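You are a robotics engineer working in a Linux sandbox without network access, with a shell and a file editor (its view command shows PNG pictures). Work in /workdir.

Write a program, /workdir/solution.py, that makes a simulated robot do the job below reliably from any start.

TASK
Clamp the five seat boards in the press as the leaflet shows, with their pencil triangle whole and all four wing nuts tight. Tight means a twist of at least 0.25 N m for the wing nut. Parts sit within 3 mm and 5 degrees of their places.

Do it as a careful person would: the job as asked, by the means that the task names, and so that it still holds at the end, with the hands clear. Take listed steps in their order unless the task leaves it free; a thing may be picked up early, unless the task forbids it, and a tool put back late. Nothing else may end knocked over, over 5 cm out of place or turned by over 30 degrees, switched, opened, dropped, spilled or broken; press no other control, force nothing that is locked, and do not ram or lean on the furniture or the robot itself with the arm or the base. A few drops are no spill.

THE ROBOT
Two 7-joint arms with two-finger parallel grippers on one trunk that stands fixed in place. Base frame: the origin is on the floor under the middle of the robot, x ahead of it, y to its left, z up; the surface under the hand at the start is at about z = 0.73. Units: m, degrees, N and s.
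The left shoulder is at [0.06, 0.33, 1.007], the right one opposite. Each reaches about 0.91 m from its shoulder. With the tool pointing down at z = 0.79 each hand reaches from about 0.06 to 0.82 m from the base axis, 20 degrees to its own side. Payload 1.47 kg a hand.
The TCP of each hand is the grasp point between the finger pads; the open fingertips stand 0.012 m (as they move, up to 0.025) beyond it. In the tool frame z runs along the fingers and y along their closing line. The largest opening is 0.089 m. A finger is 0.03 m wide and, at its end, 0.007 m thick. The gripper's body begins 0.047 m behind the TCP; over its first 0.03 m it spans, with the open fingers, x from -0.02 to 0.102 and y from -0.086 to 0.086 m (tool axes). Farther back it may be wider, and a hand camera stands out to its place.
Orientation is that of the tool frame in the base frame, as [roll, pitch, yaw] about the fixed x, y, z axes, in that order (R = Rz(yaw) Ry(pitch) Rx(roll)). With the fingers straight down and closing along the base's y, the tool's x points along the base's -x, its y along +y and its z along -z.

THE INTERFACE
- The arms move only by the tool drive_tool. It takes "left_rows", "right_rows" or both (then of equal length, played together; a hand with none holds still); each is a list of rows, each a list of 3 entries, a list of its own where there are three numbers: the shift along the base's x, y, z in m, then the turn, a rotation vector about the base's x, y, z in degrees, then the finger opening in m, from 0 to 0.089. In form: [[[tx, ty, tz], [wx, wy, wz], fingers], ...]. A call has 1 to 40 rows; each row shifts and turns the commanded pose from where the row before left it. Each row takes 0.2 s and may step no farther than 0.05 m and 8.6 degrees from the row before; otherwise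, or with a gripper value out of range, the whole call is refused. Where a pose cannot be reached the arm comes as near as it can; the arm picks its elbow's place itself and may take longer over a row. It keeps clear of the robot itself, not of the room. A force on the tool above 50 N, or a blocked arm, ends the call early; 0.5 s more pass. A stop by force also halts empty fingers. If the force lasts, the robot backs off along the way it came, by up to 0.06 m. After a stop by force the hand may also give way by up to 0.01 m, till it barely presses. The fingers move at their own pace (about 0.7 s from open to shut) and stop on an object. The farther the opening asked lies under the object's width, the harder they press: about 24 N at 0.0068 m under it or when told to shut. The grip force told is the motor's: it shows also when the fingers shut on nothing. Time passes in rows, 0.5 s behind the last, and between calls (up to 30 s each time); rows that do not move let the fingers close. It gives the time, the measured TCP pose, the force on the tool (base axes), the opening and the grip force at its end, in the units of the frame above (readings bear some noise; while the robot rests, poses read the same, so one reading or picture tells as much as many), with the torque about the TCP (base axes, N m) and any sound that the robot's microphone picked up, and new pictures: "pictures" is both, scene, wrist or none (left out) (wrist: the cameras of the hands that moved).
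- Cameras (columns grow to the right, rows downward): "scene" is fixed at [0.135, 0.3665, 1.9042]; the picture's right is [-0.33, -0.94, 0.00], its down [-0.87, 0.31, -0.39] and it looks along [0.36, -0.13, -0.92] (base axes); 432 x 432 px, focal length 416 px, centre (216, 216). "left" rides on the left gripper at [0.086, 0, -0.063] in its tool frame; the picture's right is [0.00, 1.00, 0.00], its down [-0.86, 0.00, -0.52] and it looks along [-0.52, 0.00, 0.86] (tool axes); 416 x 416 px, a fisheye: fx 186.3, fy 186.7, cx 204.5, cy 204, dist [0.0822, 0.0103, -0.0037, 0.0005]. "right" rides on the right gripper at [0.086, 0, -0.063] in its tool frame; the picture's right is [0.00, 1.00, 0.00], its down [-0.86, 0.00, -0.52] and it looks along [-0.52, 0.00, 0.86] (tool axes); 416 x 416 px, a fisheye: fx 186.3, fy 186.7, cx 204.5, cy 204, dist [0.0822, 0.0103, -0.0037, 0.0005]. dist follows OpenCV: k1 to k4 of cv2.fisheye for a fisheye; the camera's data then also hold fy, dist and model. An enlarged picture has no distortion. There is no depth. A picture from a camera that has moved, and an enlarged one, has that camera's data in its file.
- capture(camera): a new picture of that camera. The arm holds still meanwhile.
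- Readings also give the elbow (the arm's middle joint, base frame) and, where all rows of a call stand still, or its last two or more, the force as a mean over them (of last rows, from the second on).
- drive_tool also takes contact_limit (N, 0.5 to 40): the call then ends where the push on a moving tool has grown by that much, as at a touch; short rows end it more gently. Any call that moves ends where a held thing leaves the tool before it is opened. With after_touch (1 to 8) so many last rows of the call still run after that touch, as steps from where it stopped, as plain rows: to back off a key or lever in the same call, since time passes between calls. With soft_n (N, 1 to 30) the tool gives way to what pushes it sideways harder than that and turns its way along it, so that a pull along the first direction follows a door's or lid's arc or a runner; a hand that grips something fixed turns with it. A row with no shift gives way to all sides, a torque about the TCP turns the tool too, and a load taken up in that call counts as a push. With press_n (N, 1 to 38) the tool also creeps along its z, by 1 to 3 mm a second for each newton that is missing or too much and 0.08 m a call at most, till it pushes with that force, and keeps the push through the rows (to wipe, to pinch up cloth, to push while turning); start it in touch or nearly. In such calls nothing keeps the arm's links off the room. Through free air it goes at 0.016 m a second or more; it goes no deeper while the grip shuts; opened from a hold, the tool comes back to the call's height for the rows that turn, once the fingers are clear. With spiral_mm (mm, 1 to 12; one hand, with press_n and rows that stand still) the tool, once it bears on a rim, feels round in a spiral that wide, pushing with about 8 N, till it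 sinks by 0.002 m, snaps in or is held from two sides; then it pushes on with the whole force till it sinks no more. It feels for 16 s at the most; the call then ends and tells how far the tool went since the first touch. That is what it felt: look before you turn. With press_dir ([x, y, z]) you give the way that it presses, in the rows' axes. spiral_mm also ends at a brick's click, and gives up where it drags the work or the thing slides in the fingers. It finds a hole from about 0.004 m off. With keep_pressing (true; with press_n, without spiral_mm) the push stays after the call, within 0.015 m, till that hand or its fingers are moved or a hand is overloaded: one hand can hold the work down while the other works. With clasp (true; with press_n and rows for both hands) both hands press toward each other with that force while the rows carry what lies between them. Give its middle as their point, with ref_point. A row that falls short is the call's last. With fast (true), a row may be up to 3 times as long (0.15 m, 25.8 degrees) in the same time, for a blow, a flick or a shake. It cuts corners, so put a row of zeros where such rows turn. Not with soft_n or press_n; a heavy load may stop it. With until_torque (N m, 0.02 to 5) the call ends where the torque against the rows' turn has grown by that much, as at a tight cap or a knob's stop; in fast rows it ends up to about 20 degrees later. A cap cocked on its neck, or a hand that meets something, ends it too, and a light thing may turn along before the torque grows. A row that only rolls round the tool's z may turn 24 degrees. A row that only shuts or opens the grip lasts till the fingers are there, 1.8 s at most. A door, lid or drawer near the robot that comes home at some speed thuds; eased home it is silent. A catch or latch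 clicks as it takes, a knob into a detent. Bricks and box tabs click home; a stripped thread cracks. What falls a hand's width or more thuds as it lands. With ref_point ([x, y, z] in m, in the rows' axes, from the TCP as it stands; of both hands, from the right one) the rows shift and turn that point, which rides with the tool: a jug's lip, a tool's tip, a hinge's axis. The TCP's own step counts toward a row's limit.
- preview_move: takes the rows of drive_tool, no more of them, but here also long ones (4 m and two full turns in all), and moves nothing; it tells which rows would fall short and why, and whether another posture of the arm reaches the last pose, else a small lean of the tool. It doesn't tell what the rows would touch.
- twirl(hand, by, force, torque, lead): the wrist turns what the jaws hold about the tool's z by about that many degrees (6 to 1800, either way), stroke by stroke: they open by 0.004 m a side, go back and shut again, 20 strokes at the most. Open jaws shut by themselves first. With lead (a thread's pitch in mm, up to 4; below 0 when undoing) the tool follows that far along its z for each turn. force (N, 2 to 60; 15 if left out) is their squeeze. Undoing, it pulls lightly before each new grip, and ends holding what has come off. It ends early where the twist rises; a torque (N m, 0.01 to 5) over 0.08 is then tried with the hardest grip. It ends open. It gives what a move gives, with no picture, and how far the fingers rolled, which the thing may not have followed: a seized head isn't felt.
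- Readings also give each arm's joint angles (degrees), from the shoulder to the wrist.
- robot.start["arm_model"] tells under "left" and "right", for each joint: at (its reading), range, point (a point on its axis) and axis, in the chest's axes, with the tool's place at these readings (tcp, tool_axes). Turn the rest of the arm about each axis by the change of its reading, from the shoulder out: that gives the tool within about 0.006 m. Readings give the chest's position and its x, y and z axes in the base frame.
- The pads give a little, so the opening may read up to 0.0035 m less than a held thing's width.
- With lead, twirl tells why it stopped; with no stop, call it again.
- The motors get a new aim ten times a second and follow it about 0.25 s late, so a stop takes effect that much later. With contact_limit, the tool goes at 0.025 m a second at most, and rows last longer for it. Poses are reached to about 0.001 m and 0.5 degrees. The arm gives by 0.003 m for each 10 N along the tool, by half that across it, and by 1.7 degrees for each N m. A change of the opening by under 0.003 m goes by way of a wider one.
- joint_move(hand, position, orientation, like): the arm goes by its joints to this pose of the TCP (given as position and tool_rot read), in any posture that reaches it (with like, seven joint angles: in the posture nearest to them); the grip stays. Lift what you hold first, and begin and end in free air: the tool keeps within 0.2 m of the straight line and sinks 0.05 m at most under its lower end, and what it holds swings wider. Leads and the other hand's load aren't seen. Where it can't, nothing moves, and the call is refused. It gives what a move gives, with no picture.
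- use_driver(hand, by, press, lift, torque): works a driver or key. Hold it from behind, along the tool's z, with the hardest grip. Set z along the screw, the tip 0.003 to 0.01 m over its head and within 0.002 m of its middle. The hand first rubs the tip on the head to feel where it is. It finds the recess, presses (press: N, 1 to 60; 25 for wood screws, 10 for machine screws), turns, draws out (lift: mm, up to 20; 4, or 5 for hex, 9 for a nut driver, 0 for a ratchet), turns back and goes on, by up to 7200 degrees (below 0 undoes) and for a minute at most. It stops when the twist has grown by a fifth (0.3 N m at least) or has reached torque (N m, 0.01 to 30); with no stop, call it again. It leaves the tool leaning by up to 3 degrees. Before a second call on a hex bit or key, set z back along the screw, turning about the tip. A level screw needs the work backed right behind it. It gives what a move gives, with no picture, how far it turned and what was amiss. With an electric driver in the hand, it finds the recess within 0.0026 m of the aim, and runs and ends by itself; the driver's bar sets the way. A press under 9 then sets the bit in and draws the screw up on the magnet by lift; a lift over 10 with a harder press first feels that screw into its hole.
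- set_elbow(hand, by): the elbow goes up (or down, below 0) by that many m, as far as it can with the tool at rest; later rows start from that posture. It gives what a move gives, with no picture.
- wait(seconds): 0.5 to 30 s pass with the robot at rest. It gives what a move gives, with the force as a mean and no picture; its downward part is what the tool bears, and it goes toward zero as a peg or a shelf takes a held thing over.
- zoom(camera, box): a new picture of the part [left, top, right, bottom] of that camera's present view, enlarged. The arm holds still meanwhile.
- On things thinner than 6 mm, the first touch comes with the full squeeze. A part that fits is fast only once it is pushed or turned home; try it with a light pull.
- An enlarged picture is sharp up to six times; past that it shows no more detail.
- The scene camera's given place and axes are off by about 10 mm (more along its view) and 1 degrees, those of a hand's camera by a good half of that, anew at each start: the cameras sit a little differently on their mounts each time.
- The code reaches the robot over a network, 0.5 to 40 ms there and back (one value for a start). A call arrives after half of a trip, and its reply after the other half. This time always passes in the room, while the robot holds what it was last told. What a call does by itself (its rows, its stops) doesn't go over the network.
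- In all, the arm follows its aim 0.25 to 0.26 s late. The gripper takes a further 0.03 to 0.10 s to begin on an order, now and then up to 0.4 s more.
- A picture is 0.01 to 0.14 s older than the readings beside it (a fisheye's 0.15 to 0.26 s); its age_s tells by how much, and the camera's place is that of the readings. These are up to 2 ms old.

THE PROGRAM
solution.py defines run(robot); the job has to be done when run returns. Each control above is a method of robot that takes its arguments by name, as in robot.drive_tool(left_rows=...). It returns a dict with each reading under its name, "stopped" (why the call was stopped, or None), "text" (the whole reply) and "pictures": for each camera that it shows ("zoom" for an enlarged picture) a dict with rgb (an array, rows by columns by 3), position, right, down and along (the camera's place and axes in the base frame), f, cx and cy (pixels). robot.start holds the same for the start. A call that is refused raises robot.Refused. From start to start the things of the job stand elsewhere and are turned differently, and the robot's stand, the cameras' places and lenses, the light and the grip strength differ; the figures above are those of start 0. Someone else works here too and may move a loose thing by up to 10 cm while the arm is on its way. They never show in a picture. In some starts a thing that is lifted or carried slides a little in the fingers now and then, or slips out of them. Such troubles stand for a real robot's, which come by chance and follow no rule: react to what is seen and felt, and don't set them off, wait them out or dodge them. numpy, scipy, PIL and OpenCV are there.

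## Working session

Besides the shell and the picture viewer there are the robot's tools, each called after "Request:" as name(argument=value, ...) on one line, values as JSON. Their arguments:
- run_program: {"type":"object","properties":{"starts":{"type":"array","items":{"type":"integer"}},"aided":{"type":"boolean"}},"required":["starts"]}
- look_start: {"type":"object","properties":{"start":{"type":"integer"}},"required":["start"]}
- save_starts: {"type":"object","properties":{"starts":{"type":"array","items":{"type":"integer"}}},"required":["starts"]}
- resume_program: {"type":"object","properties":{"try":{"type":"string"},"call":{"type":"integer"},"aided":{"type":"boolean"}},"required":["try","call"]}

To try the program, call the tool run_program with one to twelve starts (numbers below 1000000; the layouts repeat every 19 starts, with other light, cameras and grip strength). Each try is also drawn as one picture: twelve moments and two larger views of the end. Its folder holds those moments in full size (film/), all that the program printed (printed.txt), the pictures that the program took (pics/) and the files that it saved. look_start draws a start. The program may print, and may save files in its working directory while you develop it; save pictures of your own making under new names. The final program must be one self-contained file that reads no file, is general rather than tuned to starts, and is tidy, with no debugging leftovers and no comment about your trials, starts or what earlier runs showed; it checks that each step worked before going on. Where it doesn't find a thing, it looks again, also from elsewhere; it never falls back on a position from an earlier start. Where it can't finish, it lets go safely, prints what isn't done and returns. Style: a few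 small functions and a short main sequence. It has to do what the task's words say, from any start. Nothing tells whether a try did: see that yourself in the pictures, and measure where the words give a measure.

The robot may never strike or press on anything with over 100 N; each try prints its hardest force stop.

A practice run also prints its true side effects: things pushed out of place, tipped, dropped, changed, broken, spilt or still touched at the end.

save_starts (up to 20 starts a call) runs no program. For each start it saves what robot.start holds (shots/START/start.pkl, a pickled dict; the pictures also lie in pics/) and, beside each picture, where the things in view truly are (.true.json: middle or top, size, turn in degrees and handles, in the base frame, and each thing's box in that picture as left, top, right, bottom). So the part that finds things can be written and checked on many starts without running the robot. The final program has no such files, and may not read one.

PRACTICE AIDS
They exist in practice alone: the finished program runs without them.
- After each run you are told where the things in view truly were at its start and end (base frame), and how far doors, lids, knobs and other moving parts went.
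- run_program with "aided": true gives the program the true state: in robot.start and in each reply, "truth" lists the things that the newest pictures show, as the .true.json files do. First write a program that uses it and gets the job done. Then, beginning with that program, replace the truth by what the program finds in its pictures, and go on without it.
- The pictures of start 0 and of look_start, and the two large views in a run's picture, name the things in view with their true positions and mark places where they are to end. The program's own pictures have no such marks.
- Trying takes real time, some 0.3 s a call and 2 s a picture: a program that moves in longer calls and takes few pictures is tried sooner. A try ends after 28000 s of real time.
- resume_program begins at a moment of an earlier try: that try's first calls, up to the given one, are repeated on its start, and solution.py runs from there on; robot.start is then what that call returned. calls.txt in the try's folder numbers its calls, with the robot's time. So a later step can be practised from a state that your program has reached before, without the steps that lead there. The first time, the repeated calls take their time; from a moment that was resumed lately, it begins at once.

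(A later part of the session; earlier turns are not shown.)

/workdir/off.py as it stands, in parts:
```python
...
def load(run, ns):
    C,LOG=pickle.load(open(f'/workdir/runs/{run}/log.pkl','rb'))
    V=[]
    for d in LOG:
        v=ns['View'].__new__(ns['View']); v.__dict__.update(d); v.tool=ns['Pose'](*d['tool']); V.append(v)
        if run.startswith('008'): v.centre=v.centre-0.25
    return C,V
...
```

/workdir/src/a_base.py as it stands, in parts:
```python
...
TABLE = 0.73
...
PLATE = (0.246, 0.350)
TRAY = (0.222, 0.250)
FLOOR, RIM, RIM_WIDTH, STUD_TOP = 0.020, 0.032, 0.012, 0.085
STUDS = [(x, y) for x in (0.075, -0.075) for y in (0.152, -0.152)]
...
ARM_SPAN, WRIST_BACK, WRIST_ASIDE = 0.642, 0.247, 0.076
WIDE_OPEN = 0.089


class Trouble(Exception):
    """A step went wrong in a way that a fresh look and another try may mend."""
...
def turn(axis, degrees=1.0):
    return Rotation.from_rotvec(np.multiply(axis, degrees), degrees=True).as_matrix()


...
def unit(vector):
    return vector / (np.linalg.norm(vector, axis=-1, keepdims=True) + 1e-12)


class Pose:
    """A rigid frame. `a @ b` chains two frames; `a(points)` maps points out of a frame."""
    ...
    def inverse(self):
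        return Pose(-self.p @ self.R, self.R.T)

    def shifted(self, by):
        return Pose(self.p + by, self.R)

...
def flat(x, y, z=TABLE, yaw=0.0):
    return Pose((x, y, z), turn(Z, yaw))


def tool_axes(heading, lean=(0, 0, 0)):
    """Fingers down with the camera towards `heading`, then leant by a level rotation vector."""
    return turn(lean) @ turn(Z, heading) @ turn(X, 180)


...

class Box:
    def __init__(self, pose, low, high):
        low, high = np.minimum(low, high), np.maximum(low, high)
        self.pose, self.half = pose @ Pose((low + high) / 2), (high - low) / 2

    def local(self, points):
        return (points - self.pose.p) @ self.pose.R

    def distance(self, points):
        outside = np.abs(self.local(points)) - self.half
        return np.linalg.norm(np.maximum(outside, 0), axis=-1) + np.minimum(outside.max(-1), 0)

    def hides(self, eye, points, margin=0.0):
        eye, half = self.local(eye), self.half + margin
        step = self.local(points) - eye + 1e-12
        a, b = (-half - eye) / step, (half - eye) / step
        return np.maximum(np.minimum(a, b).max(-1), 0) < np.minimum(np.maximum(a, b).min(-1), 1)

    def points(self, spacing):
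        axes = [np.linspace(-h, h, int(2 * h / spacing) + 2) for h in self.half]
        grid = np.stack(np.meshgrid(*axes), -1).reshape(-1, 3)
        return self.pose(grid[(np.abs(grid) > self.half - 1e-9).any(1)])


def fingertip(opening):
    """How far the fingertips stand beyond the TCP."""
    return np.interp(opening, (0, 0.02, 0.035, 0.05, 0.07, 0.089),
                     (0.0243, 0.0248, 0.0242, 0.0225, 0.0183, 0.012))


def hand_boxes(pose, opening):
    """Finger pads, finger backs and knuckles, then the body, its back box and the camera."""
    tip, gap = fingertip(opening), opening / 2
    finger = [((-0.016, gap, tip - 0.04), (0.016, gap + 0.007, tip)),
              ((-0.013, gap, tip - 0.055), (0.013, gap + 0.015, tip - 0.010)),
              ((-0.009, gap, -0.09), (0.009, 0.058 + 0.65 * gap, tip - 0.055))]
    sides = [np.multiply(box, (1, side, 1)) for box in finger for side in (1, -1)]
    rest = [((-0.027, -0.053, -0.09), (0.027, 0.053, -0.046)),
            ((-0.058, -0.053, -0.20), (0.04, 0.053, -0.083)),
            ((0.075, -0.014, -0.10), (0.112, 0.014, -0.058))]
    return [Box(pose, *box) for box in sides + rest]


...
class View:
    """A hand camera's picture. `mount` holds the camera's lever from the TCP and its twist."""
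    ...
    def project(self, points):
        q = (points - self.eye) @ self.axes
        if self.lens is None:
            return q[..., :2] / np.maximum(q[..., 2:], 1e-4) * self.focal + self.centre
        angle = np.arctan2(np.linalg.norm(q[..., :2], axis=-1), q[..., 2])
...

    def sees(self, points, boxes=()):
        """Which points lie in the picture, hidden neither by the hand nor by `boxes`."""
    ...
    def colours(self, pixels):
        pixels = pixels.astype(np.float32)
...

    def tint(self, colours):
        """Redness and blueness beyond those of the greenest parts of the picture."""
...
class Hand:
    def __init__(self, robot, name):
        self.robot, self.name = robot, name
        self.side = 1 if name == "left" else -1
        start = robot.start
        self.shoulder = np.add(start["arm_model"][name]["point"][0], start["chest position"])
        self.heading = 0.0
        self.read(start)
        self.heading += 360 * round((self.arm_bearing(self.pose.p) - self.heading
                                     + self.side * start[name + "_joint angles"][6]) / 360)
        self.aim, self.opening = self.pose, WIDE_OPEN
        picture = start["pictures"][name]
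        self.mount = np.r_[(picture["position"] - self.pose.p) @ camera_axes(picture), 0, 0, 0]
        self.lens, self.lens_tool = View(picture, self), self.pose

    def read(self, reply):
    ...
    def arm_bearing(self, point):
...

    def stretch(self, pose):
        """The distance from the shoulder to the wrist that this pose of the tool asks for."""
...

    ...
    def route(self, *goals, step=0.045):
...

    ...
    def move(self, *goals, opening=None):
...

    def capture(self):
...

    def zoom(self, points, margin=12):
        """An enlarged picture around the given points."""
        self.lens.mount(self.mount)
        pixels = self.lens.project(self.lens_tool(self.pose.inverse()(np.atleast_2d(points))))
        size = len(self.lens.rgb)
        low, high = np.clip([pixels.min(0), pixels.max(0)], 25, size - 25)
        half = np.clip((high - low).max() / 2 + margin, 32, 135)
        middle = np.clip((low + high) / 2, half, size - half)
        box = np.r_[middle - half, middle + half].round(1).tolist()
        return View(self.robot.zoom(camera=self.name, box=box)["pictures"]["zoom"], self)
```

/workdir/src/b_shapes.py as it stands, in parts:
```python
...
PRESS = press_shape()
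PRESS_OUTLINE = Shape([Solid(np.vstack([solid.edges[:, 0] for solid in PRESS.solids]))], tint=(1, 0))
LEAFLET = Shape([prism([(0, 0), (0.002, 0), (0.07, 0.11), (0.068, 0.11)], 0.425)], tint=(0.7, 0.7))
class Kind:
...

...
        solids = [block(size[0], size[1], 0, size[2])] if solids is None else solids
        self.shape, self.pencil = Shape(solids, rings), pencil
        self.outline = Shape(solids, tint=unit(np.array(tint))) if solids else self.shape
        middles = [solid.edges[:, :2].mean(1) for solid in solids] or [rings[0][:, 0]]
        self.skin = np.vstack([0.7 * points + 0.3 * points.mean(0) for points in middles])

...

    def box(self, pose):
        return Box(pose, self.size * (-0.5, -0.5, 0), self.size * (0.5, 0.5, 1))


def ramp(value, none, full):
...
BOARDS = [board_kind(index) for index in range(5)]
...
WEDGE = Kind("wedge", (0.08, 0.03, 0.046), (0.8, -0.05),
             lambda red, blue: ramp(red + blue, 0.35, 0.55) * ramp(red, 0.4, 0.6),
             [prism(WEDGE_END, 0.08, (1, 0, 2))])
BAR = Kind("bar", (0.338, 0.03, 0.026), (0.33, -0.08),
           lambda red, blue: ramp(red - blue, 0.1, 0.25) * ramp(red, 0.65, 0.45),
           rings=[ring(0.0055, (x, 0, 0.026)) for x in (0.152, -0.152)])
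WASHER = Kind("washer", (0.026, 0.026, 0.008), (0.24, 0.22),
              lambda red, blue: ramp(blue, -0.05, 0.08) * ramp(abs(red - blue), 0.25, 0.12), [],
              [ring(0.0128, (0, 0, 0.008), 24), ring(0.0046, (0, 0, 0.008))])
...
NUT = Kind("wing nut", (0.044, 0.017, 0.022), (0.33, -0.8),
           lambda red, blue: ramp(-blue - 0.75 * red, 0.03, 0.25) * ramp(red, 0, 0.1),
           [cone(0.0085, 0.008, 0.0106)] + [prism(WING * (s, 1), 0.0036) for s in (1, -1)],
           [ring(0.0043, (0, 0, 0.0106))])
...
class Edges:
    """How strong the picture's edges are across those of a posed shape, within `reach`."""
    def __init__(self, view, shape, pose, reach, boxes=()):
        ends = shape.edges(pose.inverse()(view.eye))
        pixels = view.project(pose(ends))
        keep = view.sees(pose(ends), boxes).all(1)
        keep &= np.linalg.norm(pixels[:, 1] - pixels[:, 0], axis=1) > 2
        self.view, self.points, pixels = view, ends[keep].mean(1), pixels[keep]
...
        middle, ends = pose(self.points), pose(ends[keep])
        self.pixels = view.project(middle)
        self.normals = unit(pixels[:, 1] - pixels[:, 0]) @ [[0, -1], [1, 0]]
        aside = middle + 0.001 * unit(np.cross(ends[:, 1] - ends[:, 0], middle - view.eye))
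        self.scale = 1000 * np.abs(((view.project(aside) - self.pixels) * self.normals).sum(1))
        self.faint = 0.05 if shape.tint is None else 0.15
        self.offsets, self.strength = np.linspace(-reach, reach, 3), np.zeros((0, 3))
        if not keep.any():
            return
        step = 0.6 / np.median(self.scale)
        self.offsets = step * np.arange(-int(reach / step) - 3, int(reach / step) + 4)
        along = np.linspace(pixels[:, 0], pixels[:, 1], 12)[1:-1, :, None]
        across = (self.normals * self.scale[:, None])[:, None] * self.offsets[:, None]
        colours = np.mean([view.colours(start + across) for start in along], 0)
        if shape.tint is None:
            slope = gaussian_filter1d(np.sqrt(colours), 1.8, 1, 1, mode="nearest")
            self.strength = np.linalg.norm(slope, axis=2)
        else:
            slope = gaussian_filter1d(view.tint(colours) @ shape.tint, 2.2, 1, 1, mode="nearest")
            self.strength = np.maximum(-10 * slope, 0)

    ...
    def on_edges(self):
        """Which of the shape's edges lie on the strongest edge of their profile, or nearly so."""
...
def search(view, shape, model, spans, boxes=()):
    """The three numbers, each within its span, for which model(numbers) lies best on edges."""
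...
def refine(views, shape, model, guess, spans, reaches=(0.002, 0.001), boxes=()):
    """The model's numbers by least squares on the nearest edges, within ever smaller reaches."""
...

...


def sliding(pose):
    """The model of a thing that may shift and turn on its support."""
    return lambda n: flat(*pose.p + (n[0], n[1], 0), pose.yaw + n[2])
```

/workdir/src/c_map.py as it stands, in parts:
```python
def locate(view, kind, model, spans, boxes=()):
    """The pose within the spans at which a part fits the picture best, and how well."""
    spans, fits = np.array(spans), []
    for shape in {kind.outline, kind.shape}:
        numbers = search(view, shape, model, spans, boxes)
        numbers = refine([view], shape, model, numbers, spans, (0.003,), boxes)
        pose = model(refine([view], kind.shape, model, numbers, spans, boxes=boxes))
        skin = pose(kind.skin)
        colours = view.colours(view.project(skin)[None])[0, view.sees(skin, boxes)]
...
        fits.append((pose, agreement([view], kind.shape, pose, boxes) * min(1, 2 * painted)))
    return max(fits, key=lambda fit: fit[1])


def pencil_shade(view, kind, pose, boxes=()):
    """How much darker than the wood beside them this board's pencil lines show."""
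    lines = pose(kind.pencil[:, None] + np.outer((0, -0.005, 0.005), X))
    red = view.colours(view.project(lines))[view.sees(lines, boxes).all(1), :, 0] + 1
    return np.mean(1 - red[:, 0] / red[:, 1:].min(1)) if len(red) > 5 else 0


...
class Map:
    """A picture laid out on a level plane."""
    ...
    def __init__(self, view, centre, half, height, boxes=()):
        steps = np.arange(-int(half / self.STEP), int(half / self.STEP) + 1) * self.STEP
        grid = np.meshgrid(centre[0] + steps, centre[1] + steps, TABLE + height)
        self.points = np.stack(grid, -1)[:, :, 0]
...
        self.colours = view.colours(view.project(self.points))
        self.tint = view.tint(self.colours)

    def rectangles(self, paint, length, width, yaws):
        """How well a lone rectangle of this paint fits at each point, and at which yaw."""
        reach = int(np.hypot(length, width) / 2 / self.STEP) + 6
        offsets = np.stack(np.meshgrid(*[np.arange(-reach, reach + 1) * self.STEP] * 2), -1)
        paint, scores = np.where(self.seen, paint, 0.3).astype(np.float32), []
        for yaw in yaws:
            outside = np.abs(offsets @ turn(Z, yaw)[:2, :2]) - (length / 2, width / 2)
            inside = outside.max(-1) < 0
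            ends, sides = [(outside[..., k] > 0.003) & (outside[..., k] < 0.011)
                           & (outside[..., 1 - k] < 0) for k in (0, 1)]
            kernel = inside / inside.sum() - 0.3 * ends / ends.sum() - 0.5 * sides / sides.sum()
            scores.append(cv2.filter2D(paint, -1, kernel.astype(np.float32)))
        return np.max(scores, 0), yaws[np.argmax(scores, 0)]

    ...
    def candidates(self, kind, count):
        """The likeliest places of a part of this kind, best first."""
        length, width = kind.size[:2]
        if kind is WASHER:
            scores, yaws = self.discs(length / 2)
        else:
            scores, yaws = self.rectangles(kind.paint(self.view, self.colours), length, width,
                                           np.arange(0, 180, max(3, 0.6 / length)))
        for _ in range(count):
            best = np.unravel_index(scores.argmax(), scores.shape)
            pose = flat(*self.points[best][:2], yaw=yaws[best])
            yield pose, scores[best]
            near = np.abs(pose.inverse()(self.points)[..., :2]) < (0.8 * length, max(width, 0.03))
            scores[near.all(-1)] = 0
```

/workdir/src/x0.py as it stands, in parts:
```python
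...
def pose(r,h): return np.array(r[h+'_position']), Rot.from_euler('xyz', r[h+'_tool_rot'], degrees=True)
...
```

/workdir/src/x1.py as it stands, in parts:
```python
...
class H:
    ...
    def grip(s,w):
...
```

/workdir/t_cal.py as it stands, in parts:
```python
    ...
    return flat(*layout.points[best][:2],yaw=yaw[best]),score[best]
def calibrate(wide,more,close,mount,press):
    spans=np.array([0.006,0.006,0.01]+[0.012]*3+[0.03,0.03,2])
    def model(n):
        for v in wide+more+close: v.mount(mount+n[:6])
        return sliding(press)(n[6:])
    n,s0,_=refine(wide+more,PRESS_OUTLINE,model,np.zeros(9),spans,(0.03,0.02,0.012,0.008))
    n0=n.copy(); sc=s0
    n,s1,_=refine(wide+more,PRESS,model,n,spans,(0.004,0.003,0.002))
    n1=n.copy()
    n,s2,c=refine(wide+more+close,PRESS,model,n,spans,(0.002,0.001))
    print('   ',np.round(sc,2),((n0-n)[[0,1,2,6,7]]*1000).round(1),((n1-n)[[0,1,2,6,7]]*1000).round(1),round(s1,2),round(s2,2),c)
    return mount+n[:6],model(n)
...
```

```bash
cd /workdir && python - <<'EOF'
s=open('src/b_shapes.py').read()
a=s.index("def agreement"); b=s.index("def sliding")
s=s[:a]+'''def agreement(views, shape, pose, boxes=()):
    """The share of a shape's visible edges that the pictures bear out, lengthwise and across."""
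    edges = [Edges(view, shape, pose, 0.003, boxes) for view in views]
    borne = np.concatenate([e.on_edges() for e in edges])
    lengthwise = np.concatenate([e.lengthwise for e in edges])
    return np.sqrt(np.prod([borne[group].sum() / max(group.sum(), 3)
                            for group in (lengthwise, ~lengthwise)]))


'''+s[b:]
s=s.replace('''        middle, ends = pose(self.points), pose(ends[keep])
''','''        self.lengthwise = np.abs(unit(ends[keep, 1] - ends[keep, 0])[:, 0]) > 0.6
        middle, ends = pose(self.points), pose(ends[keep])
''')
s=s.replace('''    """A kind of part. `paint` tells from redness and blueness how well a colour suits it."""

    def __init__(self, name, size, tint, paint, solids=None, rings=(), pencil=None):
        self.name, self.size, self.paint = name, np.array(size), paint
''','''    """A kind of part. `suits` tells from redness and blueness how well a colour suits it."""

    def __init__(self, name, size, tint, suits, solids=None, rings=(), pencil=None):
        self.name, self.size, self.suits = name, np.array(size), suits
''')
s=s.replace('''    def box(self, pose):''','''    def paint(self, view, colours):
        overexposed = 0.8 * ramp(colours[..., 0], 225, 245)
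        return np.maximum(self.suits(*np.moveaxis(view.tint(colours), -1, 0)), overexposed)

    def box(self, pose):''')
open('src/b_shapes.py','w').write(s)
s=open('src/c_map.py').read()
s=s.replace("kind.paint(*view.tint(colours).T).sum()","kind.paint(view, colours).sum()")
s=s.replace("kind.paint(*np.moveaxis(self.tint, 2, 0))","kind.paint(self.view, self.colours)")
s=s.replace("        self.seen = view.sees(self.points, boxes)\n","        self.view, self.seen = view, view.sees(self.points, boxes)\n")
open('src/c_map.py','w').write(s)
EOF
python t9.py; python t8.py | tail -n +11; cat src/b_shapes.py | sed -n 1,140p
```

```text
008_start4 wing nut 0.9 9.4 0.57 0
008_start11 clamping bar 2.3 0.1 1.0 0
008_start25 seat board 2.7 0.2 1.0 0
seat board 49 [[0.76, 0.82, 1.0, 1.0, 1.0], [0.0, 0.0, 0.0, 0.0, 0.0], [0.06, 0.18, 0.8, 1.56, 2.71], [0.0, 0.02, 0.23, 0.53, 0.58], [0.08, 0.09, 0.1, 0.11, 0.13], [0.27, 0.33, 0.49, 0.6, 0.62], [-0.01, -0.01, -0.0, 0.11, 0.11]] 
   false [(0.57, 0, 'clampin'), (0.55, 0, 'seat bo'), (0.53, 0, 'seat bo'), (0.52, 0, 'seat bo'), (0.51, 0, 'seat bo'), (0.5, 0, 'seat bo')]
wedge block 11 [[0.82, 0.85, 0.95, 1.0, 1.0], [0.0, 0.0, 0.0, 0.0, 0.0], [0.35, 0.43, 0.68, 1.89, 2.15], [0.13, 0.16, 0.44, 0.64, 0.68], [0.06, 0.06, 0.07, 0.07, 0.07], [0.0, 0.0, 0.0, 0.0, 0.0], [0.0, 0.0, 0.0, 0.0, 0.0]] 
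   false [(0.65, 0, 'seat bo'), (0.6, 0, 'seat bo'), (0.51, 0, 'seat bo'), (0.5, 0, 'clampin'), (0.47, 0, 'seat bo'), (0.47, 0, 'clampin')]
clamping bar 17 [[0.82, 0.89, 0.99, 1.0, 1.0], [0.0, 0.0, 0.0, 0.0, 0.0], [0.33, 0.35, 1.31, 2.19, 2.32], [0.02, 0.02, 0.24, 0.4, 0.46], [0.04, 0.04, 0.06, 0.08, 0.08], [0.0, 0.0, 0.0, 0.0, 0.0], [0.0, 0.0, 0.0, 0.0, 0.0]] 
   false [(0.73, 0, 'clampin'), (0.71, 0, 'clampin'), (0.67, 0, 'seat bo'), (0.64, 0, 'clampin'), (0.61, 0, 'clampin'), (0.58, 0, 'clampin')]
thick washer 34 [[0.73, 0.85, 1.0, 1.0, 1.0], [0.0, 0.0, 0.0, 0.0, 0.0], [0.12, 0.18, 0.73, 1.72, 1.94], [0.0, 0.0, 0.0, 0.0, 0.0], [0.02, 0.02, 0.02, 0.02, 0.03], [0.0, 0.0, 0.0, 0.0, 0.0], [0.0, 0.0, 0.0, 0.0, 0.0]] 
   false [(0.74, 0, 'clampin'), (0.72, 0, 'clampin'), (0.64, 0, 'clampin'), (0.56, 0, 'thick w'), (0.55, 0, 'seat bo'), (0.46, 0, 'clampin')]
wing nut 38 [[0.57, 0.7, 0.81, 0.91, 0.92], [0.0, 0.0, 0.0, 0.0, 0.0], [0.13, 0.28, 0.89, 1.52, 2.17], [0.0, 0.03, 0.27, 0.62, 9.35], [0.4, 0.4, 0.45, 0.5, 0.5], [0.0, 0.0, 0.0, 0.0, 0.0], [0.0, 0.0, 0.0, 0.0, 0.0]] 
   false [(0.63, 0, 'clampin'), (0.58, 0, 'seat bo'), (0.56, 0, 'clampin'), (0.55, 0, 'seat bo'), (0.53, 0, 'clampin'), (0.52, 0, 'seat bo')]
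008_start25 [ 0.1665 -0.012 ] 0.2 0.0 0
008_start27 [ 0.1852 -0.0001] -0.0 0.0 0
008_start33 [0.1803 0.0195] 2.4 0.0 0
  miss wing nut [0.395, -0.333, 0.741] (0.45, -0.25)
  miss wing nut [0.516, -0.243, 0.741] (0.45, -0.25)
seat board 72 [[0.36, 0.61, 0.87, 0.99, 1.0], [0.0, 0.55, 2.0, 8.25, 10.77], [0.0, 0.0, 1.0, 2.0, 12.0], [0.48, 0.49, 0.51, 0.56, 0.56]] false [0.42 0.36 0.32 0.32 0.31 0.26 0.26 0.25]
wedge block 13 [[0.7, 0.71, 0.86, 0.95, 0.98], [0.0, 0.0, 2.0, 3.69, 4.47], [0.0, 0.3, 1.5, 6.5, 6.5], [0.33, 0.33, 0.34, 0.36, 0.36]] false [0.6  0.6  0.58 0.58 0.57 0.56 0.56 0.55]
clamping bar 27 [[0.38, 0.46, 0.64, 0.89, 0.93], [0.0, 1.12, 3.61, 8.38, 11.7], [0.0, 0.0, 1.0, 2.7, 3.0], [0.58, 0.6, 0.64, 0.68, 0.68]] false [0.43 0.42 0.41 0.39 0.38 0.36 0.34 0.32]
thick washer 54 [[0.49, 0.58, 1.13, 1.85, 1.93], [0.0, 0.0, 1.41, 4.17, 6.4], [0.0, 0.0, 0.0, 0.0, 0.0], [0.24, 0.24, 0.25, 0.27, 0.27]] false [0.55 0.49 0.48 0.45 0.43 0.42 0.41 0.4 ]
wing nut 58 [[0.22, 0.23, 0.45, 0.7, 0.76], [1.0, 2.0, 4.47, 9.22, 9.49], [0.36, 0.36, 5.0, 18.72, 53.45], [0.23, 0.24, 0.25, 0.26, 0.26]] false [0.43 0.36 0.35 0.33 0.33 0.32 0.31 0.31]
# ---------------------------------------------------------------- shapes

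class Solid:
    """A convex solid. An edge is a row of two ends and the normals of the faces that meet."""

    def __init__(self, corners, piece=0.012):
        hull = ConvexHull(corners)
        self.planes, edges = hull.equations, []
        for face, k in np.ndindex(hull.neighbors.shape):
            other = hull.neighbors[face, k]
            normals = self.planes[[face, other], :3]
            if other > face and normals[0] @ normals[1] < 0.9999:
                a, b = hull.points[np.delete(hull.simplices[face], k)]
                cuts = np.linspace(a, b, int(np.linalg.norm(b - a) / piece) + 2)
                edges += [(p, q, *normals) for p, q in zip(cuts, cuts[1:])]
        self.edges = np.array(edges)

    def hides(self, eye, points):
        height = points @ self.planes[:, :3].T + self.planes[:, 3] - 0.0002
        rate = (eye - points) @ self.planes[:, :3].T + 1e-12
        cross = -height / rate
        return np.where(rate < 0, cross, 0).max(1).clip(0) < np.where(rate > 0, cross, 1).min(1)


def block(length, width, bottom, top, x=0.0, y=0.0):
    corners = itertools.product((x - length / 2, x + length / 2),
                                (y - width / 2, y + width / 2), (bottom, top))
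    return Solid(np.array(list(corners)))


def circle(radius, centre, count):
    angles = np.linspace(0, 2 * np.pi, count + 1)
    radius *= 2 / (1 + np.cos(np.pi / count))
    return centre + radius * np.stack([np.cos(angles), np.sin(angles), 0 * angles], 1)


def cone(foot, top, height):
    return Solid(np.vstack([circle(foot, 0 * Z, 20)[1:], circle(top, height * Z, 20)[1:]]))


def prism(profile, thickness, axes=(0, 1, 2)):
    corners = [(x, y, z) for x, z in profile for y in (-thickness / 2, thickness / 2)]
    return Solid(np.array(corners)[:, axes], 0.006)


def ring(radius, centre, count=10):
    """The edges of a circle that shows from above."""
    points = circle(radius, np.array(centre), count)
    return np.array([(p, q, Z, -Z) for p, q in zip(points, points[1:])])


class Shape:
    """Solids and circles. A shape with a tint is an outline: it shows by its colour alone."""

    def __init__(self, solids, rings=(), tint=None):
        self.solids, self.rings, self.tint = solids, list(rings), tint

    def edges(self, eye):
        """The ends of the edges that show from `eye`, running clockwise round each solid."""
        shown = [edges[:, :2] for edges in self.rings if eye[2] > edges[0, 0, 2]]
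        for solid in self.solids:
            ends, normals = solid.edges[:, :2], solid.edges[:, 2:]
            middle = ends.mean(1)
            facing = (normals * (eye - middle)[:, None]).sum(2) > 0
            keep = facing[:, 0] != facing[:, 1]
            if self.tint is None:
                keep |= facing[:, 0] & ((normals[:, 0] * normals[:, 1]).sum(1) < 0.6)
            for other in self.solids:
                if other is not solid:
                    keep &= ~other.hides(eye, middle)
            outward = np.cross(ends[:, 1] - ends[:, 0], middle - eye)
            clockwise = (outward * normals.sum(1)).sum(1) > 0
            shown.append(np.where(clockwise[:, None, None], ends, ends[:, ::-1])[keep])
        return np.concatenate(shown)


def press_shape():
    walls = [block(RIM_WIDTH, TRAY[1] + 2 * RIM_WIDTH, FLOOR, RIM, x=s * (TRAY[0] + RIM_WIDTH) / 2)
             for s in (1, -1)]
    walls += [block(TRAY[0], RIM_WIDTH, FLOOR, RIM, y=s * (TRAY[1] + RIM_WIDTH) / 2)
              for s in (1, -1)]
    return Shape([block(*PLATE, 0, FLOOR)] + walls,
                 [ring(0.003, (x, y, STUD_TOP), 12) for x, y in STUDS])


PRESS = press_shape()
PRESS_OUTLINE = Shape([Solid(np.vstack([solid.edges[:, 0] for solid in PRESS.solids]))], tint=(1, 0))
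LEAFLET = Shape([prism([(0, 0), (0.002, 0), (0.07, 0.11), (0.068, 0.11)], 0.425)], tint=(0.7, 0.7))


class Kind:
    """A kind of part. `suits` tells from redness and blueness how well a colour suits it."""

    def __init__(self, name, size, tint, suits, solids=None, rings=(), pencil=None):
        self.name, self.size, self.suits = name, np.array(size), suits
        solids = [block(size[0], size[1], 0, size[2])] if solids is None else solids
        self.shape, self.pencil = Shape(solids, rings), pencil
        self.outline = Shape(solids, tint=unit(np.array(tint))) if solids else self.shape
        middles = [solid.edges[:, :2].mean(1) for solid in solids] or [rings[0][:, 0]]
        self.skin = np.vstack([0.7 * points + 0.3 * points.mean(0) for points in middles])

    def paint(self, view, colours):
        overexposed = 0.8 * ramp(colours[..., 0], 225, 245)
        return np.maximum(self.suits(*np.moveaxis(view.tint(colours), -1, 0)), overexposed)

    def box(self, pose):
        return Box(pose, self.size * (-0.5, -0.5, 0), self.size * (0.5, 0.5, 1))


def ramp(value, none, full):
    return np.clip((value - none) / (full - none), 0, 1)


def board_kind(index):
    """A seat board, with points on its share of the pencil triangle, whose tip lies to +y."""
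    width, edge = BOARD_WIDTHS[index], sum(BOARD_WIDTHS[:index])
    depths = np.linspace(max(edge + 0.005, 0.012), min(edge + width - 0.005, 0.198), 12)
    pencil = [(side * 0.245 * (depth - 0.0067), edge + width / 2 - depth, 0.02)
              for depth in depths for side in (1, -1)]
    return Kind(f"board {index + 1}", (0.22, width, 0.02), (0.62, -0.37),
                lambda red, blue: ramp(red, 0.25, 0.45) * ramp(blue, -0.05, -0.2), pencil=np.array(pencil))


BOARD_WIDTHS = (0.048, 0.036, 0.052, 0.040, 0.044)
BOARDS = [board_kind(index) for index in range(5)]
WEDGE_END = [(s * y, z) for y, z in ((0.01, 0), (0.015, 0.01), (0.015, 0.046)) for s in (1, -1)]
WEDGE = Kind("wedge", (0.08, 0.03, 0.046), (0.8, -0.05),
             lambda red, blue: ramp(red + blue, 0.35, 0.55) * ramp(red, 0.4, 0.6),
             [prism(WEDGE_END, 0.08, (1, 0, 2))])
BAR = Kind("bar", (0.338, 0.03, 0.026), (0.33, -0.08),
           lambda red, blue: ramp(red - blue, 0.1, 0.25) * ramp(red, 0.65, 0.45),
           rings=[ring(0.0055, (x, 0, 0.026)) for x in (0.152, -0.152)])
WASHER = Kind("washer", (0.026, 0.026, 0.008), (0.24, 0.22),
              lambda red, blue: ramp(blue, -0.05, 0.08) * ramp(abs(red - blue), 0.25, 0.12), [],
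              [ring(0.0128, (0, 0, 0.008), 24), ring(0.0046, (0, 0, 0.008))])
WING = np.array([(6, 2), (14, 3), (21.5, 11.5), (21, 19), (18, 21.2), (12.7, 21.2), (6, 9)]) / 1000
NUT = Kind("wing nut", (0.044, 0.017, 0.022), (0.33, -0.8),
           lambda red, blue: ramp(-blue - 0.75 * red, 0.03, 0.25) * ramp(red, 0, 0.1),
           [cone(0.0085, 0.008, 0.0106)] + [prism(WING * (s, 1), 0.0036) for s in (1, -1)],
           [ring(0.0043, (0, 0, 0.0106))])
```

```bash
cd /workdir && python - <<'EOF'
s=open('src/b_shapes.py').read()
s=s.replace('''        overexposed = 0.8 * ramp(colours[..., 0], 225, 245)
''','''        overexposed = ramp(colours[..., 0], 225, 245) * (self is BAR)
''')
s=s.replace('''        return Box(pose, self.size * (-0.5, -0.5, 0), self.size * (0.5, 0.5, 1))
''','''        return Box(pose, self.size * (-0.5, -0.5, 0), self.size * (0.5, 0.5, 1))
''')
open('src/b_shapes.py','w').write(s)

s=open('src/a_base.py').read()
a=s.index("class Box:"); b=s.index("def fingertip")
s=s[:a]+'''class Box:
    def __init__(self, pose, low, high):
        low, high = np.minimum(low, high), np.maximum(low, high)
        self.pose, self.half = Pose(pose((low + high) / 2), pose.R), (high - low) / 2

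    def corners(self):
        return self.pose(np.array(list(itertools.product((-1, 1), repeat=3))) * self.half)

    def hides(self, eye, points, margin):
        half, start = self.half + margin, (eye - self.pose.p) @ self.pose.R
        step = (points - eye) @ self.pose.R + 1e-12
        a, b = (-half - start) / step, (half - start) / step
        return np.maximum(np.minimum(a, b).max(-1), 0) < np.minimum(np.maximum(a, b).min(-1), 1)


def gaps(these, those):
    """For each of `those` boxes, its least distance from `these` along a separating axis."""
    (p, a, g), (q, b, h) = [[np.array(column) for column in
                             zip(*[(box.pose.p, box.pose.R.T, box.half) for box in boxes])]
                            for boxes in (these, those)]
    a, b = np.broadcast_arrays(a[:, None], b[None])
    crossed = np.cross(a[:, :, :, None], b[:, :, None]).reshape(*a.shape[:2], 9, 3)
    axes = np.concatenate([a, b, unit(crossed + 1e-7)], 2).swapaxes(2, 3)
    apart = np.abs((q - p[:, None])[:, :, None] @ axes)
    apart -= g[:, None, None] @ np.abs(a @ axes) + h[None, :, None] @ np.abs(b @ axes)
    return apart.max((2, 3)).min(0)


'''+s[b:]
s=s.replace('''    """Finger pads, finger backs and knuckles, then the body, its back box and the camera."""''','''    """Finger pads, finger backs and knuckles, then the body, the camera and the wrist."""''')
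s=s.replace('''            ((0.075, -0.014, -0.10), (0.112, 0.014, -0.058))]''','''            ((0.075, -0.014, -0.10), (0.112, 0.014, -0.058)),
            ((-0.07, -0.07, -0.33), (0.07, 0.07, -0.19))]''')
open('src/a_base.py','w').write(s)

s=open('src/c_map.py').read()
a=s.index("def locate"); b=s.index("def pencil_shade")
s=s[:a]+'''def locate(views, kind, model, spans, boxes=()):
    """The pose within the spans at which a part fits the pictures best, and how well."""
    spans, view, fits = np.array(spans), views[0], []
    for shape in dict.fromkeys([kind.outline, kind.shape]):
        numbers = search(view, shape, model, spans, boxes)
        numbers = refine(views, shape, model, numbers, spans, (0.003,), boxes)
        pose = model(refine(views, kind.shape, model, numbers, spans, boxes=boxes))
        skin = pose(kind.skin)
        colours = view.colours(view.project(skin)[None])[0, view.sees(skin, boxes)]
        painted = kind.paint(view, colours).sum() / max(len(colours), 1)
        fits.append((pose, agreement(views, kind.shape, pose, boxes) * min(1, 2 * painted)))
    return max(fits, key=lambda fit: fit[1])


'''+s[b:]
open('src/c_map.py','w').write(s)
EOF
cat > src/d_bench.py <<'EOF'
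class Part:
    def __init__(self, kind, pose):
        self.kind, self.pose, self.placed = kind, pose, False

    @property
    def box(self):
        return self.kind.box(self.pose)


class Bench:
    """The two hands and what is known of the things before them."""

    def __init__(self, robot):
        self.hands = [Hand(robot, "left"), Hand(robot, "right")]
        self.press, self.fixtures, self.parts = None, [], []

    def set_up(self, press, leaflet):
        self.press = press
        half, inner = np.array(PLATE) / 2, np.array(TRAY) / 2
        self.fixtures = [Box(press, (*-half, 0), (*half, FLOOR))]
        for s in (1, -1):
            outer = inner + RIM_WIDTH
            self.fixtures += [Box(press, (s * inner[0], -outer[1], 0), (s * outer[0], outer[1], RIM)),
                              Box(press, (-outer[0], s * inner[1], 0), (outer[0], s * outer[1], RIM))]
        self.fixtures += [Box(press @ Pose((x, y, 0)), (-0.004, -0.004, 0), (0.004, 0.004, STUD_TOP))
                          for x, y in STUDS]
        self.fixtures += [Box(leaflet @ Pose(R=turn(Y, 32)), (-0.003, -0.217, 0), (0.01, 0.217, 0.31)),
                          Box(leaflet, (0, -0.217, 0), (0.2, 0.217, 0.004))]

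    def boxes(self, *but):
        return self.fixtures + [part.box for part in self.parts if part not in but]

    def loose(self, kind=None):
        return [part for part in self.parts if not part.placed and kind in (None, part.kind)]

    def missing(self, kind):
        return STOCK.count(kind) - sum(part.kind is kind for part in self.parts)

    def use(self, hand):
        """Make room for this hand by parking the other."""
        for other in self.hands:
            if other is not hand:
                park(self, other)


STOCK = BOARDS + [WEDGE] + 2 * [BAR] + 4 * [WASHER] + 4 * [NUT]


# ---------------------------------------------------------------- going about

def within_reach(hand, pose):
    """The pose, drawn towards the shoulder as far as the arm needs."""
    inward = unit((hand.shoulder - pose.p) * (1, 1, 0))
    while hand.stretch(pose) > ARM_SPAN:
        pose = pose.shifted(0.002 * inward)
    return pose


def travel(bench, hand, goal, opening=None, load=None, grip=None):
    """Go up, across and down to the goal on the lowest way that is clear, with a load or none."""
    def boxes(pose):
        return hand_boxes(pose, hand.width) + ([load.kind.box(pose @ grip.inverse())] if load else [])

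    def raised(pose, floor):
        lowest = min(box.corners()[:, 2].min() for box in boxes(pose))
        return within_reach(hand, pose.shifted(max(floor - lowest, 0) * Z))

    obstacles = bench.boxes(load)
    for back, floor in itertools.product((0, 0.1, 0.2), TABLE + np.array([0.035, 0.065, 0.11, 0.16])):
        ends = [raised(hand.aim, floor), raised(goal, floor)]
        way = [ends[0], *[end.shifted(-back * X) for end in ends if back], ends[1]]
        poses = hand.route(*way, step=0.02)[len(hand.route(ends[0], step=0.02)):]
        if not obstacles or all(gaps(boxes(pose), obstacles).min() > 0.012 for pose in poses):
            break
    else:
        raise Trouble("no clear way")
    hand.move(*way, goal, opening=opening)


def park(bench, hand):
    rest = Pose((0.36, 0.48 * hand.side, 1.02), tool_axes(0))
    if np.linalg.norm(hand.pose.p - rest.p) > 0.02:
        travel(bench, hand, rest, WIDE_OPEN)


def look_at(bench, hand, spot, heading=0, distance=0.38):
    """Take a picture of a spot from above, leaning the hand where the arm is too short."""
    arm = hand.arm_bearing(spot)
    for lean in range(0, 60, 5):
        R = tool_axes(arm + heading, turn(Z, arm) @ (0, -lean, 0))
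        pose = Pose(spot - distance * R @ turn(Y, -12) @ Z - R @ CAMERA, R)
        if hand.stretch(pose) < ARM_SPAN - 0.01:
            break
    bench.use(hand)
    travel(bench, hand, within_reach(hand, pose), WIDE_OPEN)
    return hand.capture()


# ---------------------------------------------------------------- the press and the cameras

def find_press(bench):
    """A rough pose of the press."""
    for side, y, heading in ((0, 0.1, 15), (1, -0.1, -15), (0, 0.3, -30)):
        spot = np.array([0.64, y, TABLE])
        view = look_at(bench, bench.hands[side], spot, heading, 0.4)
        layout = Map(view, spot, 0.4, FLOOR)
        paint = ramp(layout.tint[..., 0], 0.15, 0.35) * (layout.tint[..., 1] > -0.2)
        scores, yaws = layout.rectangles(paint, *PLATE, np.arange(-30, 31, 3))
        best = np.unravel_index(scores.argmax(), scores.shape)
        if scores[best] > 0.6:
            return flat(*layout.points[best][:2], yaw=yaws[best]), view
    raise Trouble("the press is not to be seen")


def calibrate(bench, hand, press):
    """Find how the hand's camera sits on its mount, and the press's exact pose, from its edges."""
    mount, views = hand.mount, []
    spans = np.array([0.006, 0.006, 0.01, 0.012, 0.012, 0.012, 0.03, 0.03, 3])

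    def model(numbers):
        hand.mount = mount + numbers[:6]
        for view in views:
            view.mount(hand.mount)
        return sliding(press)(numbers[6:])

    for heading, x, y in ((-100, 0, 0.03), (0, -0.06, -0.09), (100, -0.03, 0.1)):
        views.append(look_at(bench, hand, press((x, y * hand.side, RIM)), -heading * hand.side, 0.32))
    numbers = refine(views, PRESS_OUTLINE, model, np.zeros(9), spans, (0.03, 0.02, 0.012, 0.008))
    numbers = refine(views, PRESS, model, numbers, spans, (0.004, 0.003, 0.002))
    for heading, y in ((-120, 0.152), (-30, 0.06), (60, 0.152), (130, 0.0)):
        rough = model(numbers)
        spot = rough((-0.075, y * hand.side, STUD_TOP + 0.04))
        pose = Pose(spot, tool_axes(hand.arm_bearing(spot) + heading * hand.side))
        hand.move(within_reach(hand, pose))
        views.append(hand.capture())
        for x, y in STUDS:
            marks = rough([(x, y, STUD_TOP), (1.5 * x, 0.85 * y, RIM)])
            if views[-1].sees(marks[0]) or hand.sees(marks[0]):
                views.append(hand.zoom(marks))
    hand.press = model(refine(views, PRESS, model, numbers, spans, (0.002, 0.0015, 0.001)))
    return agreement(views, PRESS, hand.press)


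def get_bearings(bench):
    for hand in bench.hands:
        hand.move(Pose((0.36, 0.48 * hand.side, 1.02), tool_axes(0)))
    press = find_press(bench)[0]
    for hand in bench.hands:
        if not any(calibrate(bench, hand, press) > 0.6 for _ in range(2)):
            raise Trouble(f"the {hand.name} camera does not make out the press")
        press = hand.press
        if not bench.fixtures:
            bench.set_up(press, find_leaflet(bench, hand))


def find_leaflet(bench, hand):
    """The pose of the leaflet's foot, which stands behind the press."""
    model, spans = sliding(hand.press @ Pose((0.17, 0, 0))), np.array([0.04, 0.08, 7])
    view = look_at(bench, hand, hand.press((0.03, 0, 0)), 15, 0.42)
    return model(refine([view], LEAFLET, model, search(view, LEAFLET, model, spans), spans,
                        (0.012, 0.006)))


# ---------------------------------------------------------------- the parts

def close_ups(hand, kind, pose, margin=0.012):
    """Pictures of a part: one enlarged picture, or a plain one and its ends enlarged."""
    corners = Box(pose, kind.size * (-0.5, -0.5, 0) - margin, kind.size * (0.5, 0.5, 1) + margin).corners()
    if kind.size[0] < 0.1 or np.ptp(hand.pixels(corners), axis=0).max() < 190:
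        return [hand.zoom(corners)]
    return [hand.capture()] + [hand.zoom(end, 20) for end in (corners[:4], corners[4:])
                               if hand.sees(end.mean(0))]


def examine(bench, hand, kind, pose):
    """Take a closer look at a likely part, and note it if it is one."""
    views, boxes = close_ups(hand, kind, pose), bench.boxes()
    spans = (0.012, 0.012, min(15, 0.8 / kind.size[0]))
    pose, score = max((locate(views, kind, sliding(flat(*pose.p, pose.yaw + spin)), spans, boxes)
                       for spin in range(0, 180 if kind is NUT else 1, 30)), key=lambda fit: fit[1])
    if kind in BOARDS:
        ways = [(board, flat(*pose.p, pose.yaw + spin)) for board in BOARDS for spin in (0, 180)]
        kind, pose = max(ways, key=lambda way: pencil_shade(views[0], *way, boxes))
        pose, score = locate(views, kind, sliding(pose), (0.004, 0.006, 1.5), boxes)
        score *= pencil_shade(views[0], kind, pose, boxes) > 0.18
    if score > 0.65 and bench.missing(kind) > 0:
        bench.parts.append(Part(kind, pose))


def sighted(bench, hand, part, shift=0.006):
    """Whether a part lies about where it is thought to; if so, its pose is brought up to date."""
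    spans = (shift, shift, min(12, 60 * shift / part.kind.size[0]))
    pose, score = locate(close_ups(hand, part.kind, part.pose), part.kind, sliding(part.pose), spans,
                         bench.boxes(part))
    if score > 0.55:
        part.pose = pose
    return score > 0.55


def survey(bench, hand, spot, heading=0):
    """Look over the table round a spot: forget the parts that have gone, note the missing ones."""
    spot = np.array([spot[0], spot[1], TABLE])
    view = look_at(bench, hand, spot, heading)
    for part in bench.loose():
        if np.linalg.norm(part.pose.p - spot) < 0.2 and view.sees(part.box.corners()).all():
            if not sighted(bench, hand, part):
                bench.parts.remove(part)
    for kinds, least in ((BOARDS, 0.5), ([BAR], 0.42), ([WEDGE], 0.55), ([NUT], 0.15), ([WASHER], 0.4)):
        if any(bench.missing(kind) for kind in kinds):
            layout = Map(view, spot, 0.32, 0.8 * kinds[-1].size[2], bench.boxes())
            for pose, score in layout.candidates(kinds[-1], 8):
                if score > least and any(bench.missing(kind) for kind in kinds) and layout.on_table(pose):
                    examine(bench, hand, kinds[-1], pose)


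def surveys():
    """Hand, spot and heading of the looks that cover the table, from ever new sides."""
    spots = [(0, 0.76, 0.52), (0, 0.45, 0.42), (1, 0.45, -0.28), (1, 0.78, -0.28), (1, 0.4, 0.03)]
    return [(side, (x + shift, y - shift), heading)
            for heading, shift in ((0, 0), (80, 0.04), (-80, -0.04)) for side, x, y in spots]


def find_parts(bench, kinds):
    for side, spot, heading in surveys():
        if not any(bench.missing(kind) for kind in kinds):
            return
        survey(bench, bench.hands[side], spot, heading)
EOF
python - <<'EOF'
s=open('/workdir/src/c_map.py').read()
s=s.replace('''    def rectangles(''','''    def on_table(self, pose):
        """Whether the work table's green shows near this place."""
        near = self.seen & (np.linalg.norm(self.points - pose.p, axis=-1) < 0.07)
        return (np.abs(self.tint[near]).max(-1) < 0.25).sum() > 0.15 * near.sum()

    def rectangles(''')
open('/workdir/src/c_map.py','w').write(s)
s=open('/workdir/src/a_base.py').read()
s=s.replace("WIDE_OPEN = 0.089","WIDE_OPEN = 0.089\nCAMERA = np.array([0.086, 0, -0.063])")
a=s.index("    def zoom(self")
s=s[:a]+'''    def as_at_start(self, points):
        """Where points would lie if they had stayed with the hand since its first picture."""
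        self.lens.mount(self.mount)
        return self.lens.tool(self.pose.inverse()(points))

    def pixels(self, points):
        return self.lens.project(self.as_at_start(points))

    def sees(self, points):
        self.lens.opening = self.width
        return self.lens.sees(self.as_at_start(points))

    def zoom(self, points, margin=6):
        """An enlarged picture round the given points."""
        pixels, size = self.pixels(np.atleast_2d(points)), len(self.lens.rgb)
        low, high = np.clip([pixels.min(0), pixels.max(0)], 25, size - 25)
        half = np.clip((high - low).max() / 2 + margin, 32, 135)
        middle = np.clip((low + high) / 2, half, size - half)
        box = np.r_[middle - half, middle + half].round(1).tolist()
        return View(self.robot.zoom(camera=self.name, box=box)["pictures"]["zoom"], self)
'''
s=s.replace("        self.lens, self.lens_tool = View(picture, self), self.pose\n","        self.lens, self.press = View(picture, self), None\n")
open('/workdir/src/a_base.py','w').write(s)
s=open('/workdir/src/d_bench.py').read()
s=s.replace("if views[-1].sees(marks[0]) or hand.sees(marks[0]):","if hand.sees(marks[0]):")
s=s.replace("return flat(*layout.points[best][:2], yaw=yaws[best]), view","return flat(*layout.points[best][:2], yaw=yaws[best])").replace("find_press(bench)[0]","find_press(bench)")
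s=s.replace('''    for hand in bench.hands:
        hand.move(Pose((0.36, 0.48 * hand.side, 1.02), tool_axes(0)))
''','')
open('/workdir/src/d_bench.py','w').write(s)
EOF
cat > src/z_dev.py <<'EOF'
# ---- development hooks
import pickle, time, traceback, os
np.set_printoptions(precision=4, suppress=True, linewidth=200)
DEV = dict(calls=0, clock=0, truth={}, bench=None, views=[])
LOGF = open('log.txt', 'w')
def log(*a):
    print(f"[{DEV['calls']} {DEV['clock']:.0f}s]", *a, file=LOGF, flush=True)
class Spy:
    def __init__(self, robot):
        self.r = robot; self.start = robot.start; self.Refused = robot.Refused
    def __getattr__(self, name):
        f = getattr(self.r, name)
        def call(**k):
            out = f(**k); DEV['calls'] += 1; DEV['clock'] = out.get('clock', DEV['clock'])
            T = out.get('truth')
            if T: DEV['last'] = T['things'] if isinstance(T, dict) else T
            if out.get('stopped'): log('   stop:', out['stopped'])
            for key in out:
                if 'sound' in key and out[key]: log('   sound:', out[key])
            return out
        return call
def mm(v): return np.round(np.asarray(v) * 1000, 1).tolist()
def show(p): return f"{mm(p.p)} yaw {p.yaw:.1f} tilt {np.degrees(np.arccos(min(1, abs(p.R[2, 2])))):.1f}"
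def drawn(v, shape, pose, boxes=()):
    im = v.rgb.copy()
    e = pose(shape.edges(pose.inverse()(v.eye))); e = e[v.sees(e, boxes).all(1)]
    for a, b in v.project(e):
        cv2.line(im, tuple(((a * .75 + b * .25) * 16).astype(int)), tuple(((a * .25 + b * .75) * 16).astype(int)), (255, 0, 255), 1, cv2.LINE_AA, 4)
    return im
def save_fit(tag, views, kind, pose, score, boxes=()):
    os.makedirs('fits', exist_ok=True)
    im = np.hstack([drawn(v, kind.shape, pose, boxes) for v in views])
    cv2.imwrite(f"fits/{DEV['calls']:04d}_{tag}_{kind.name.replace(' ', '')}_{score:.2f}.jpg", im[..., ::-1])
def hook(name, after):
    f = globals()[name]
    def g(*a, **k):
        out = f(*a, **k); after(out, *a, **k); return out
    globals()[name] = g
def _located(out, views, kind, model, spans, boxes=()):
    DEV['views'].append((DEV['calls'], views, kind, out, boxes))
hook('locate', _located)
def flush_fit(tag):
    if DEV['views']:
        c, views, kind, out, boxes = max([v for v in DEV['views'] if v[2] is DEV['views'][-1][2]], key=lambda v: v[3][1])
        save_fit(tag, views, kind, *out, boxes); DEV['views'].clear()
        return f'{kind.name} {out[1]:.2f} {show(out[0])}'
hook('examine', lambda out, bench, hand, kind, pose: log('examine', flush_fit('ex')))
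hook('sighted', lambda out, bench, hand, part, *a, **k: log('sighted', out, flush_fit('si')))
hook('calibrate', lambda out, bench, hand, press: log('calibrate', hand.name, round(out, 2), show(hand.press), mm(hand.mount)))
hook('survey', lambda out, bench, hand, spot, heading=0: log('survey', hand.name, spot, heading, len(bench.parts)))
def dump(bench, name):
    state = dict(parts=[(p.kind.name, p.pose.p, p.pose.R, p.placed) for p in bench.parts],
                 fixtures=[(b.pose.p, b.pose.R, b.half) for b in bench.fixtures], press=(bench.press.p, bench.press.R),
                 hands=[(h.mount, h.press.p, h.press.R, h.shoulder, h.lens.__dict__ | dict(tool=(h.lens.tool.p, h.lens.tool.R))) for h in bench.hands], calls=DEV['calls'])
    os.makedirs('state', exist_ok=True); pickle.dump(state, open(f'state/{name}.pkl', 'wb'))
EOF
cat > src/x_survey.py <<'EOF'
def run(robot):
    bench = Bench(Spy(robot))
    try:
        get_bearings(bench)
        find_parts(bench, STOCK)
        dump(bench, 'found')
        for p in bench.parts: log('PART', p.kind.name, show(p.pose))
        print(len(bench.parts), DEV['clock'])
    except Exception:
        log(traceback.format_exc()); print('ERR')
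EOF
cat > mk.sh <<'EOF'
#!/bin/bash
cd /workdir; : > solution.py
for p in "$@"; do cat src/$p.py >> solution.py; printf '\n\n' >> solution.py; done
python -c "import ast;ast.parse(open('/workdir/solution.py').read())" && wc -l solution.py
EOF
chmod +x mk.sh; ./mk.sh a_base b_shapes c_map d_bench z_dev x_survey
```

```text
937 solution.py
```

Request:
run_program(starts=[0,1])

```text
start 0: the program ran to its end; ended at 102 s after 95 calls; force stops 0; side effects: none; picture: runs/009_start0/film.png
truly, at the start (base frame, m): seat board middle [0.654, 0.53, 0.74], turned 6.0 degrees; seat board middle [0.807, 0.587, 0.74], turned -3.0 degrees; seat board middle [0.404, 0.156, 0.74], turned -169.0 degrees; seat board middle [0.726, 0.535, 0.74], turned 180.0 degrees; seat board middle [0.467, 0.523, 0.74], turned -125.0 degrees; wedge block middle [0.908, -0.218, 0.753], turned 23.0 degrees; clamping bar middle [0.657, -0.031, 0.743], turned 0.0 degrees; clamping bar middle [0.74, -0.094, 0.743], turned 3.0 degrees; thick washer middle [0.759, -0.163, 0.734], turned 165.0 degrees; thick washer middle [0.454, -0.012, 0.734], turned -164.0 degrees; thick washer middle [0.42, -0.174, 0.734], turned -110.0 degrees; thick washer middle [0.584, -0.332, 0.734], turned -67.0 degrees; wing nut middle [0.333, -0.017, 0.741], turned 95.0 degrees; wing nut middle [0.61, -0.252, 0.741], turned -63.0 degrees; wing nut middle [0.492, -0.127, 0.741], turned 174.0 degrees; wing nut middle [0.398, -0.236, 0.741], turned 53.0 degrees
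truly, at the end (base frame, m): seat board middle [0.654, 0.53, 0.74], turned 6.0 degrees; seat board middle [0.807, 0.587, 0.74], turned -3.0 degrees; seat board middle [0.404, 0.156, 0.74], turned -169.0 degrees; seat board middle [0.726, 0.535, 0.74], turned 180.0 degrees; seat board middle [0.467, 0.523, 0.74], turned -125.0 degrees; wedge block middle [0.908, -0.218, 0.753], turned 23.0 degrees; clamping bar middle [0.657, -0.031, 0.743], turned 0.0 degrees; clamping bar middle [0.74, -0.094, 0.743], turned 3.0 degrees; thick washer middle [0.759, -0.163, 0.734], turned 165.0 degrees; thick washer middle [0.454, -0.012, 0.734], turned -164.0 degrees; thick washer middle [0.42, -0.174, 0.734], turned -110.0 degrees; thick washer middle [0.584, -0.332, 0.734], turned -67.0 degrees; wing nut middle [0.333, -0.017, 0.741], turned 95.0 degrees; wing nut middle [0.61, -0.252, 0.741], turned -63.0 degrees; wing nut middle [0.492, -0.127, 0.741], turned 174.0 degrees; wing nut middle [0.398, -0.236, 0.741], turned 53.0 degrees
16 99.5

start 1: the program ran to its end; ended at 105 s after 104 calls; force stops 0; side effects: none; picture: runs/009_start1/film.png
truly, at the start (base frame, m): seat board middle [0.669, 0.453, 0.74], turned -1.0 degrees; seat board middle [0.801, 0.498, 0.74], turned -173.0 degrees; seat board middle [0.385, 0.447, 0.74], turned -35.0 degrees; seat board middle [0.733, 0.472, 0.74], turned 180.0 degrees; seat board middle [0.567, 0.513, 0.74], turned -7.0 degrees; wedge block middle [0.733, -0.251, 0.753], turned 18.0 degrees; clamping bar middle [0.622, -0.081, 0.743], turned 5.0 degrees; clamping bar middle [0.664, -0.154, 0.743], turned 2.0 degrees; thick washer middle [0.357, 0.066, 0.734], turned 41.0 degrees; thick washer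 middle [0.532, -0.255, 0.734], turned -33.0 degrees; thick washer middle [0.55, -0.332, 0.734], turned -12.0 degrees; thick washer middle [0.879, -0.116, 0.734], turned -41.0 degrees; wing nut middle [0.622, -0.381, 0.741], turned -176.0 degrees; wing nut middle [0.622, -0.223, 0.741], turned -135.0 degrees; wing nut middle [0.32, -0.108, 0.741], turned -34.0 degrees; wing nut middle [0.841, -0.308, 0.741], turned -25.0 degrees
truly, at the end (base frame, m): seat board middle [0.669, 0.453, 0.74], turned -1.0 degrees; seat board middle [0.801, 0.498, 0.74], turned -173.0 degrees; seat board middle [0.385, 0.447, 0.74], turned -35.0 degrees; seat board middle [0.733, 0.472, 0.74], turned 180.0 degrees; seat board middle [0.567, 0.513, 0.74], turned -7.0 degrees; wedge block middle [0.733, -0.251, 0.753], turned 18.0 degrees; clamping bar middle [0.622, -0.081, 0.743], turned 5.0 degrees; clamping bar middle [0.664, -0.154, 0.743], turned 2.0 degrees; thick washer middle [0.357, 0.066, 0.734], turned 41.0 degrees; thick washer middle [0.532, -0.255, 0.734], turned -33.0 degrees; thick washer middle [0.55, -0.332, 0.734], turned -12.0 degrees; thick washer middle [0.879, -0.116, 0.734], turned -41.0 degrees; wing nut middle [0.622, -0.381, 0.741], turned -176.0 degrees; wing nut middle [0.622, -0.223, 0.741], turned -135.0 degrees; wing nut middle [0.32, -0.108, 0.741], turned -34.0 degrees; wing nut middle [0.841, -0.308, 0.741], turned -25.0 degrees
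16 104.0
```

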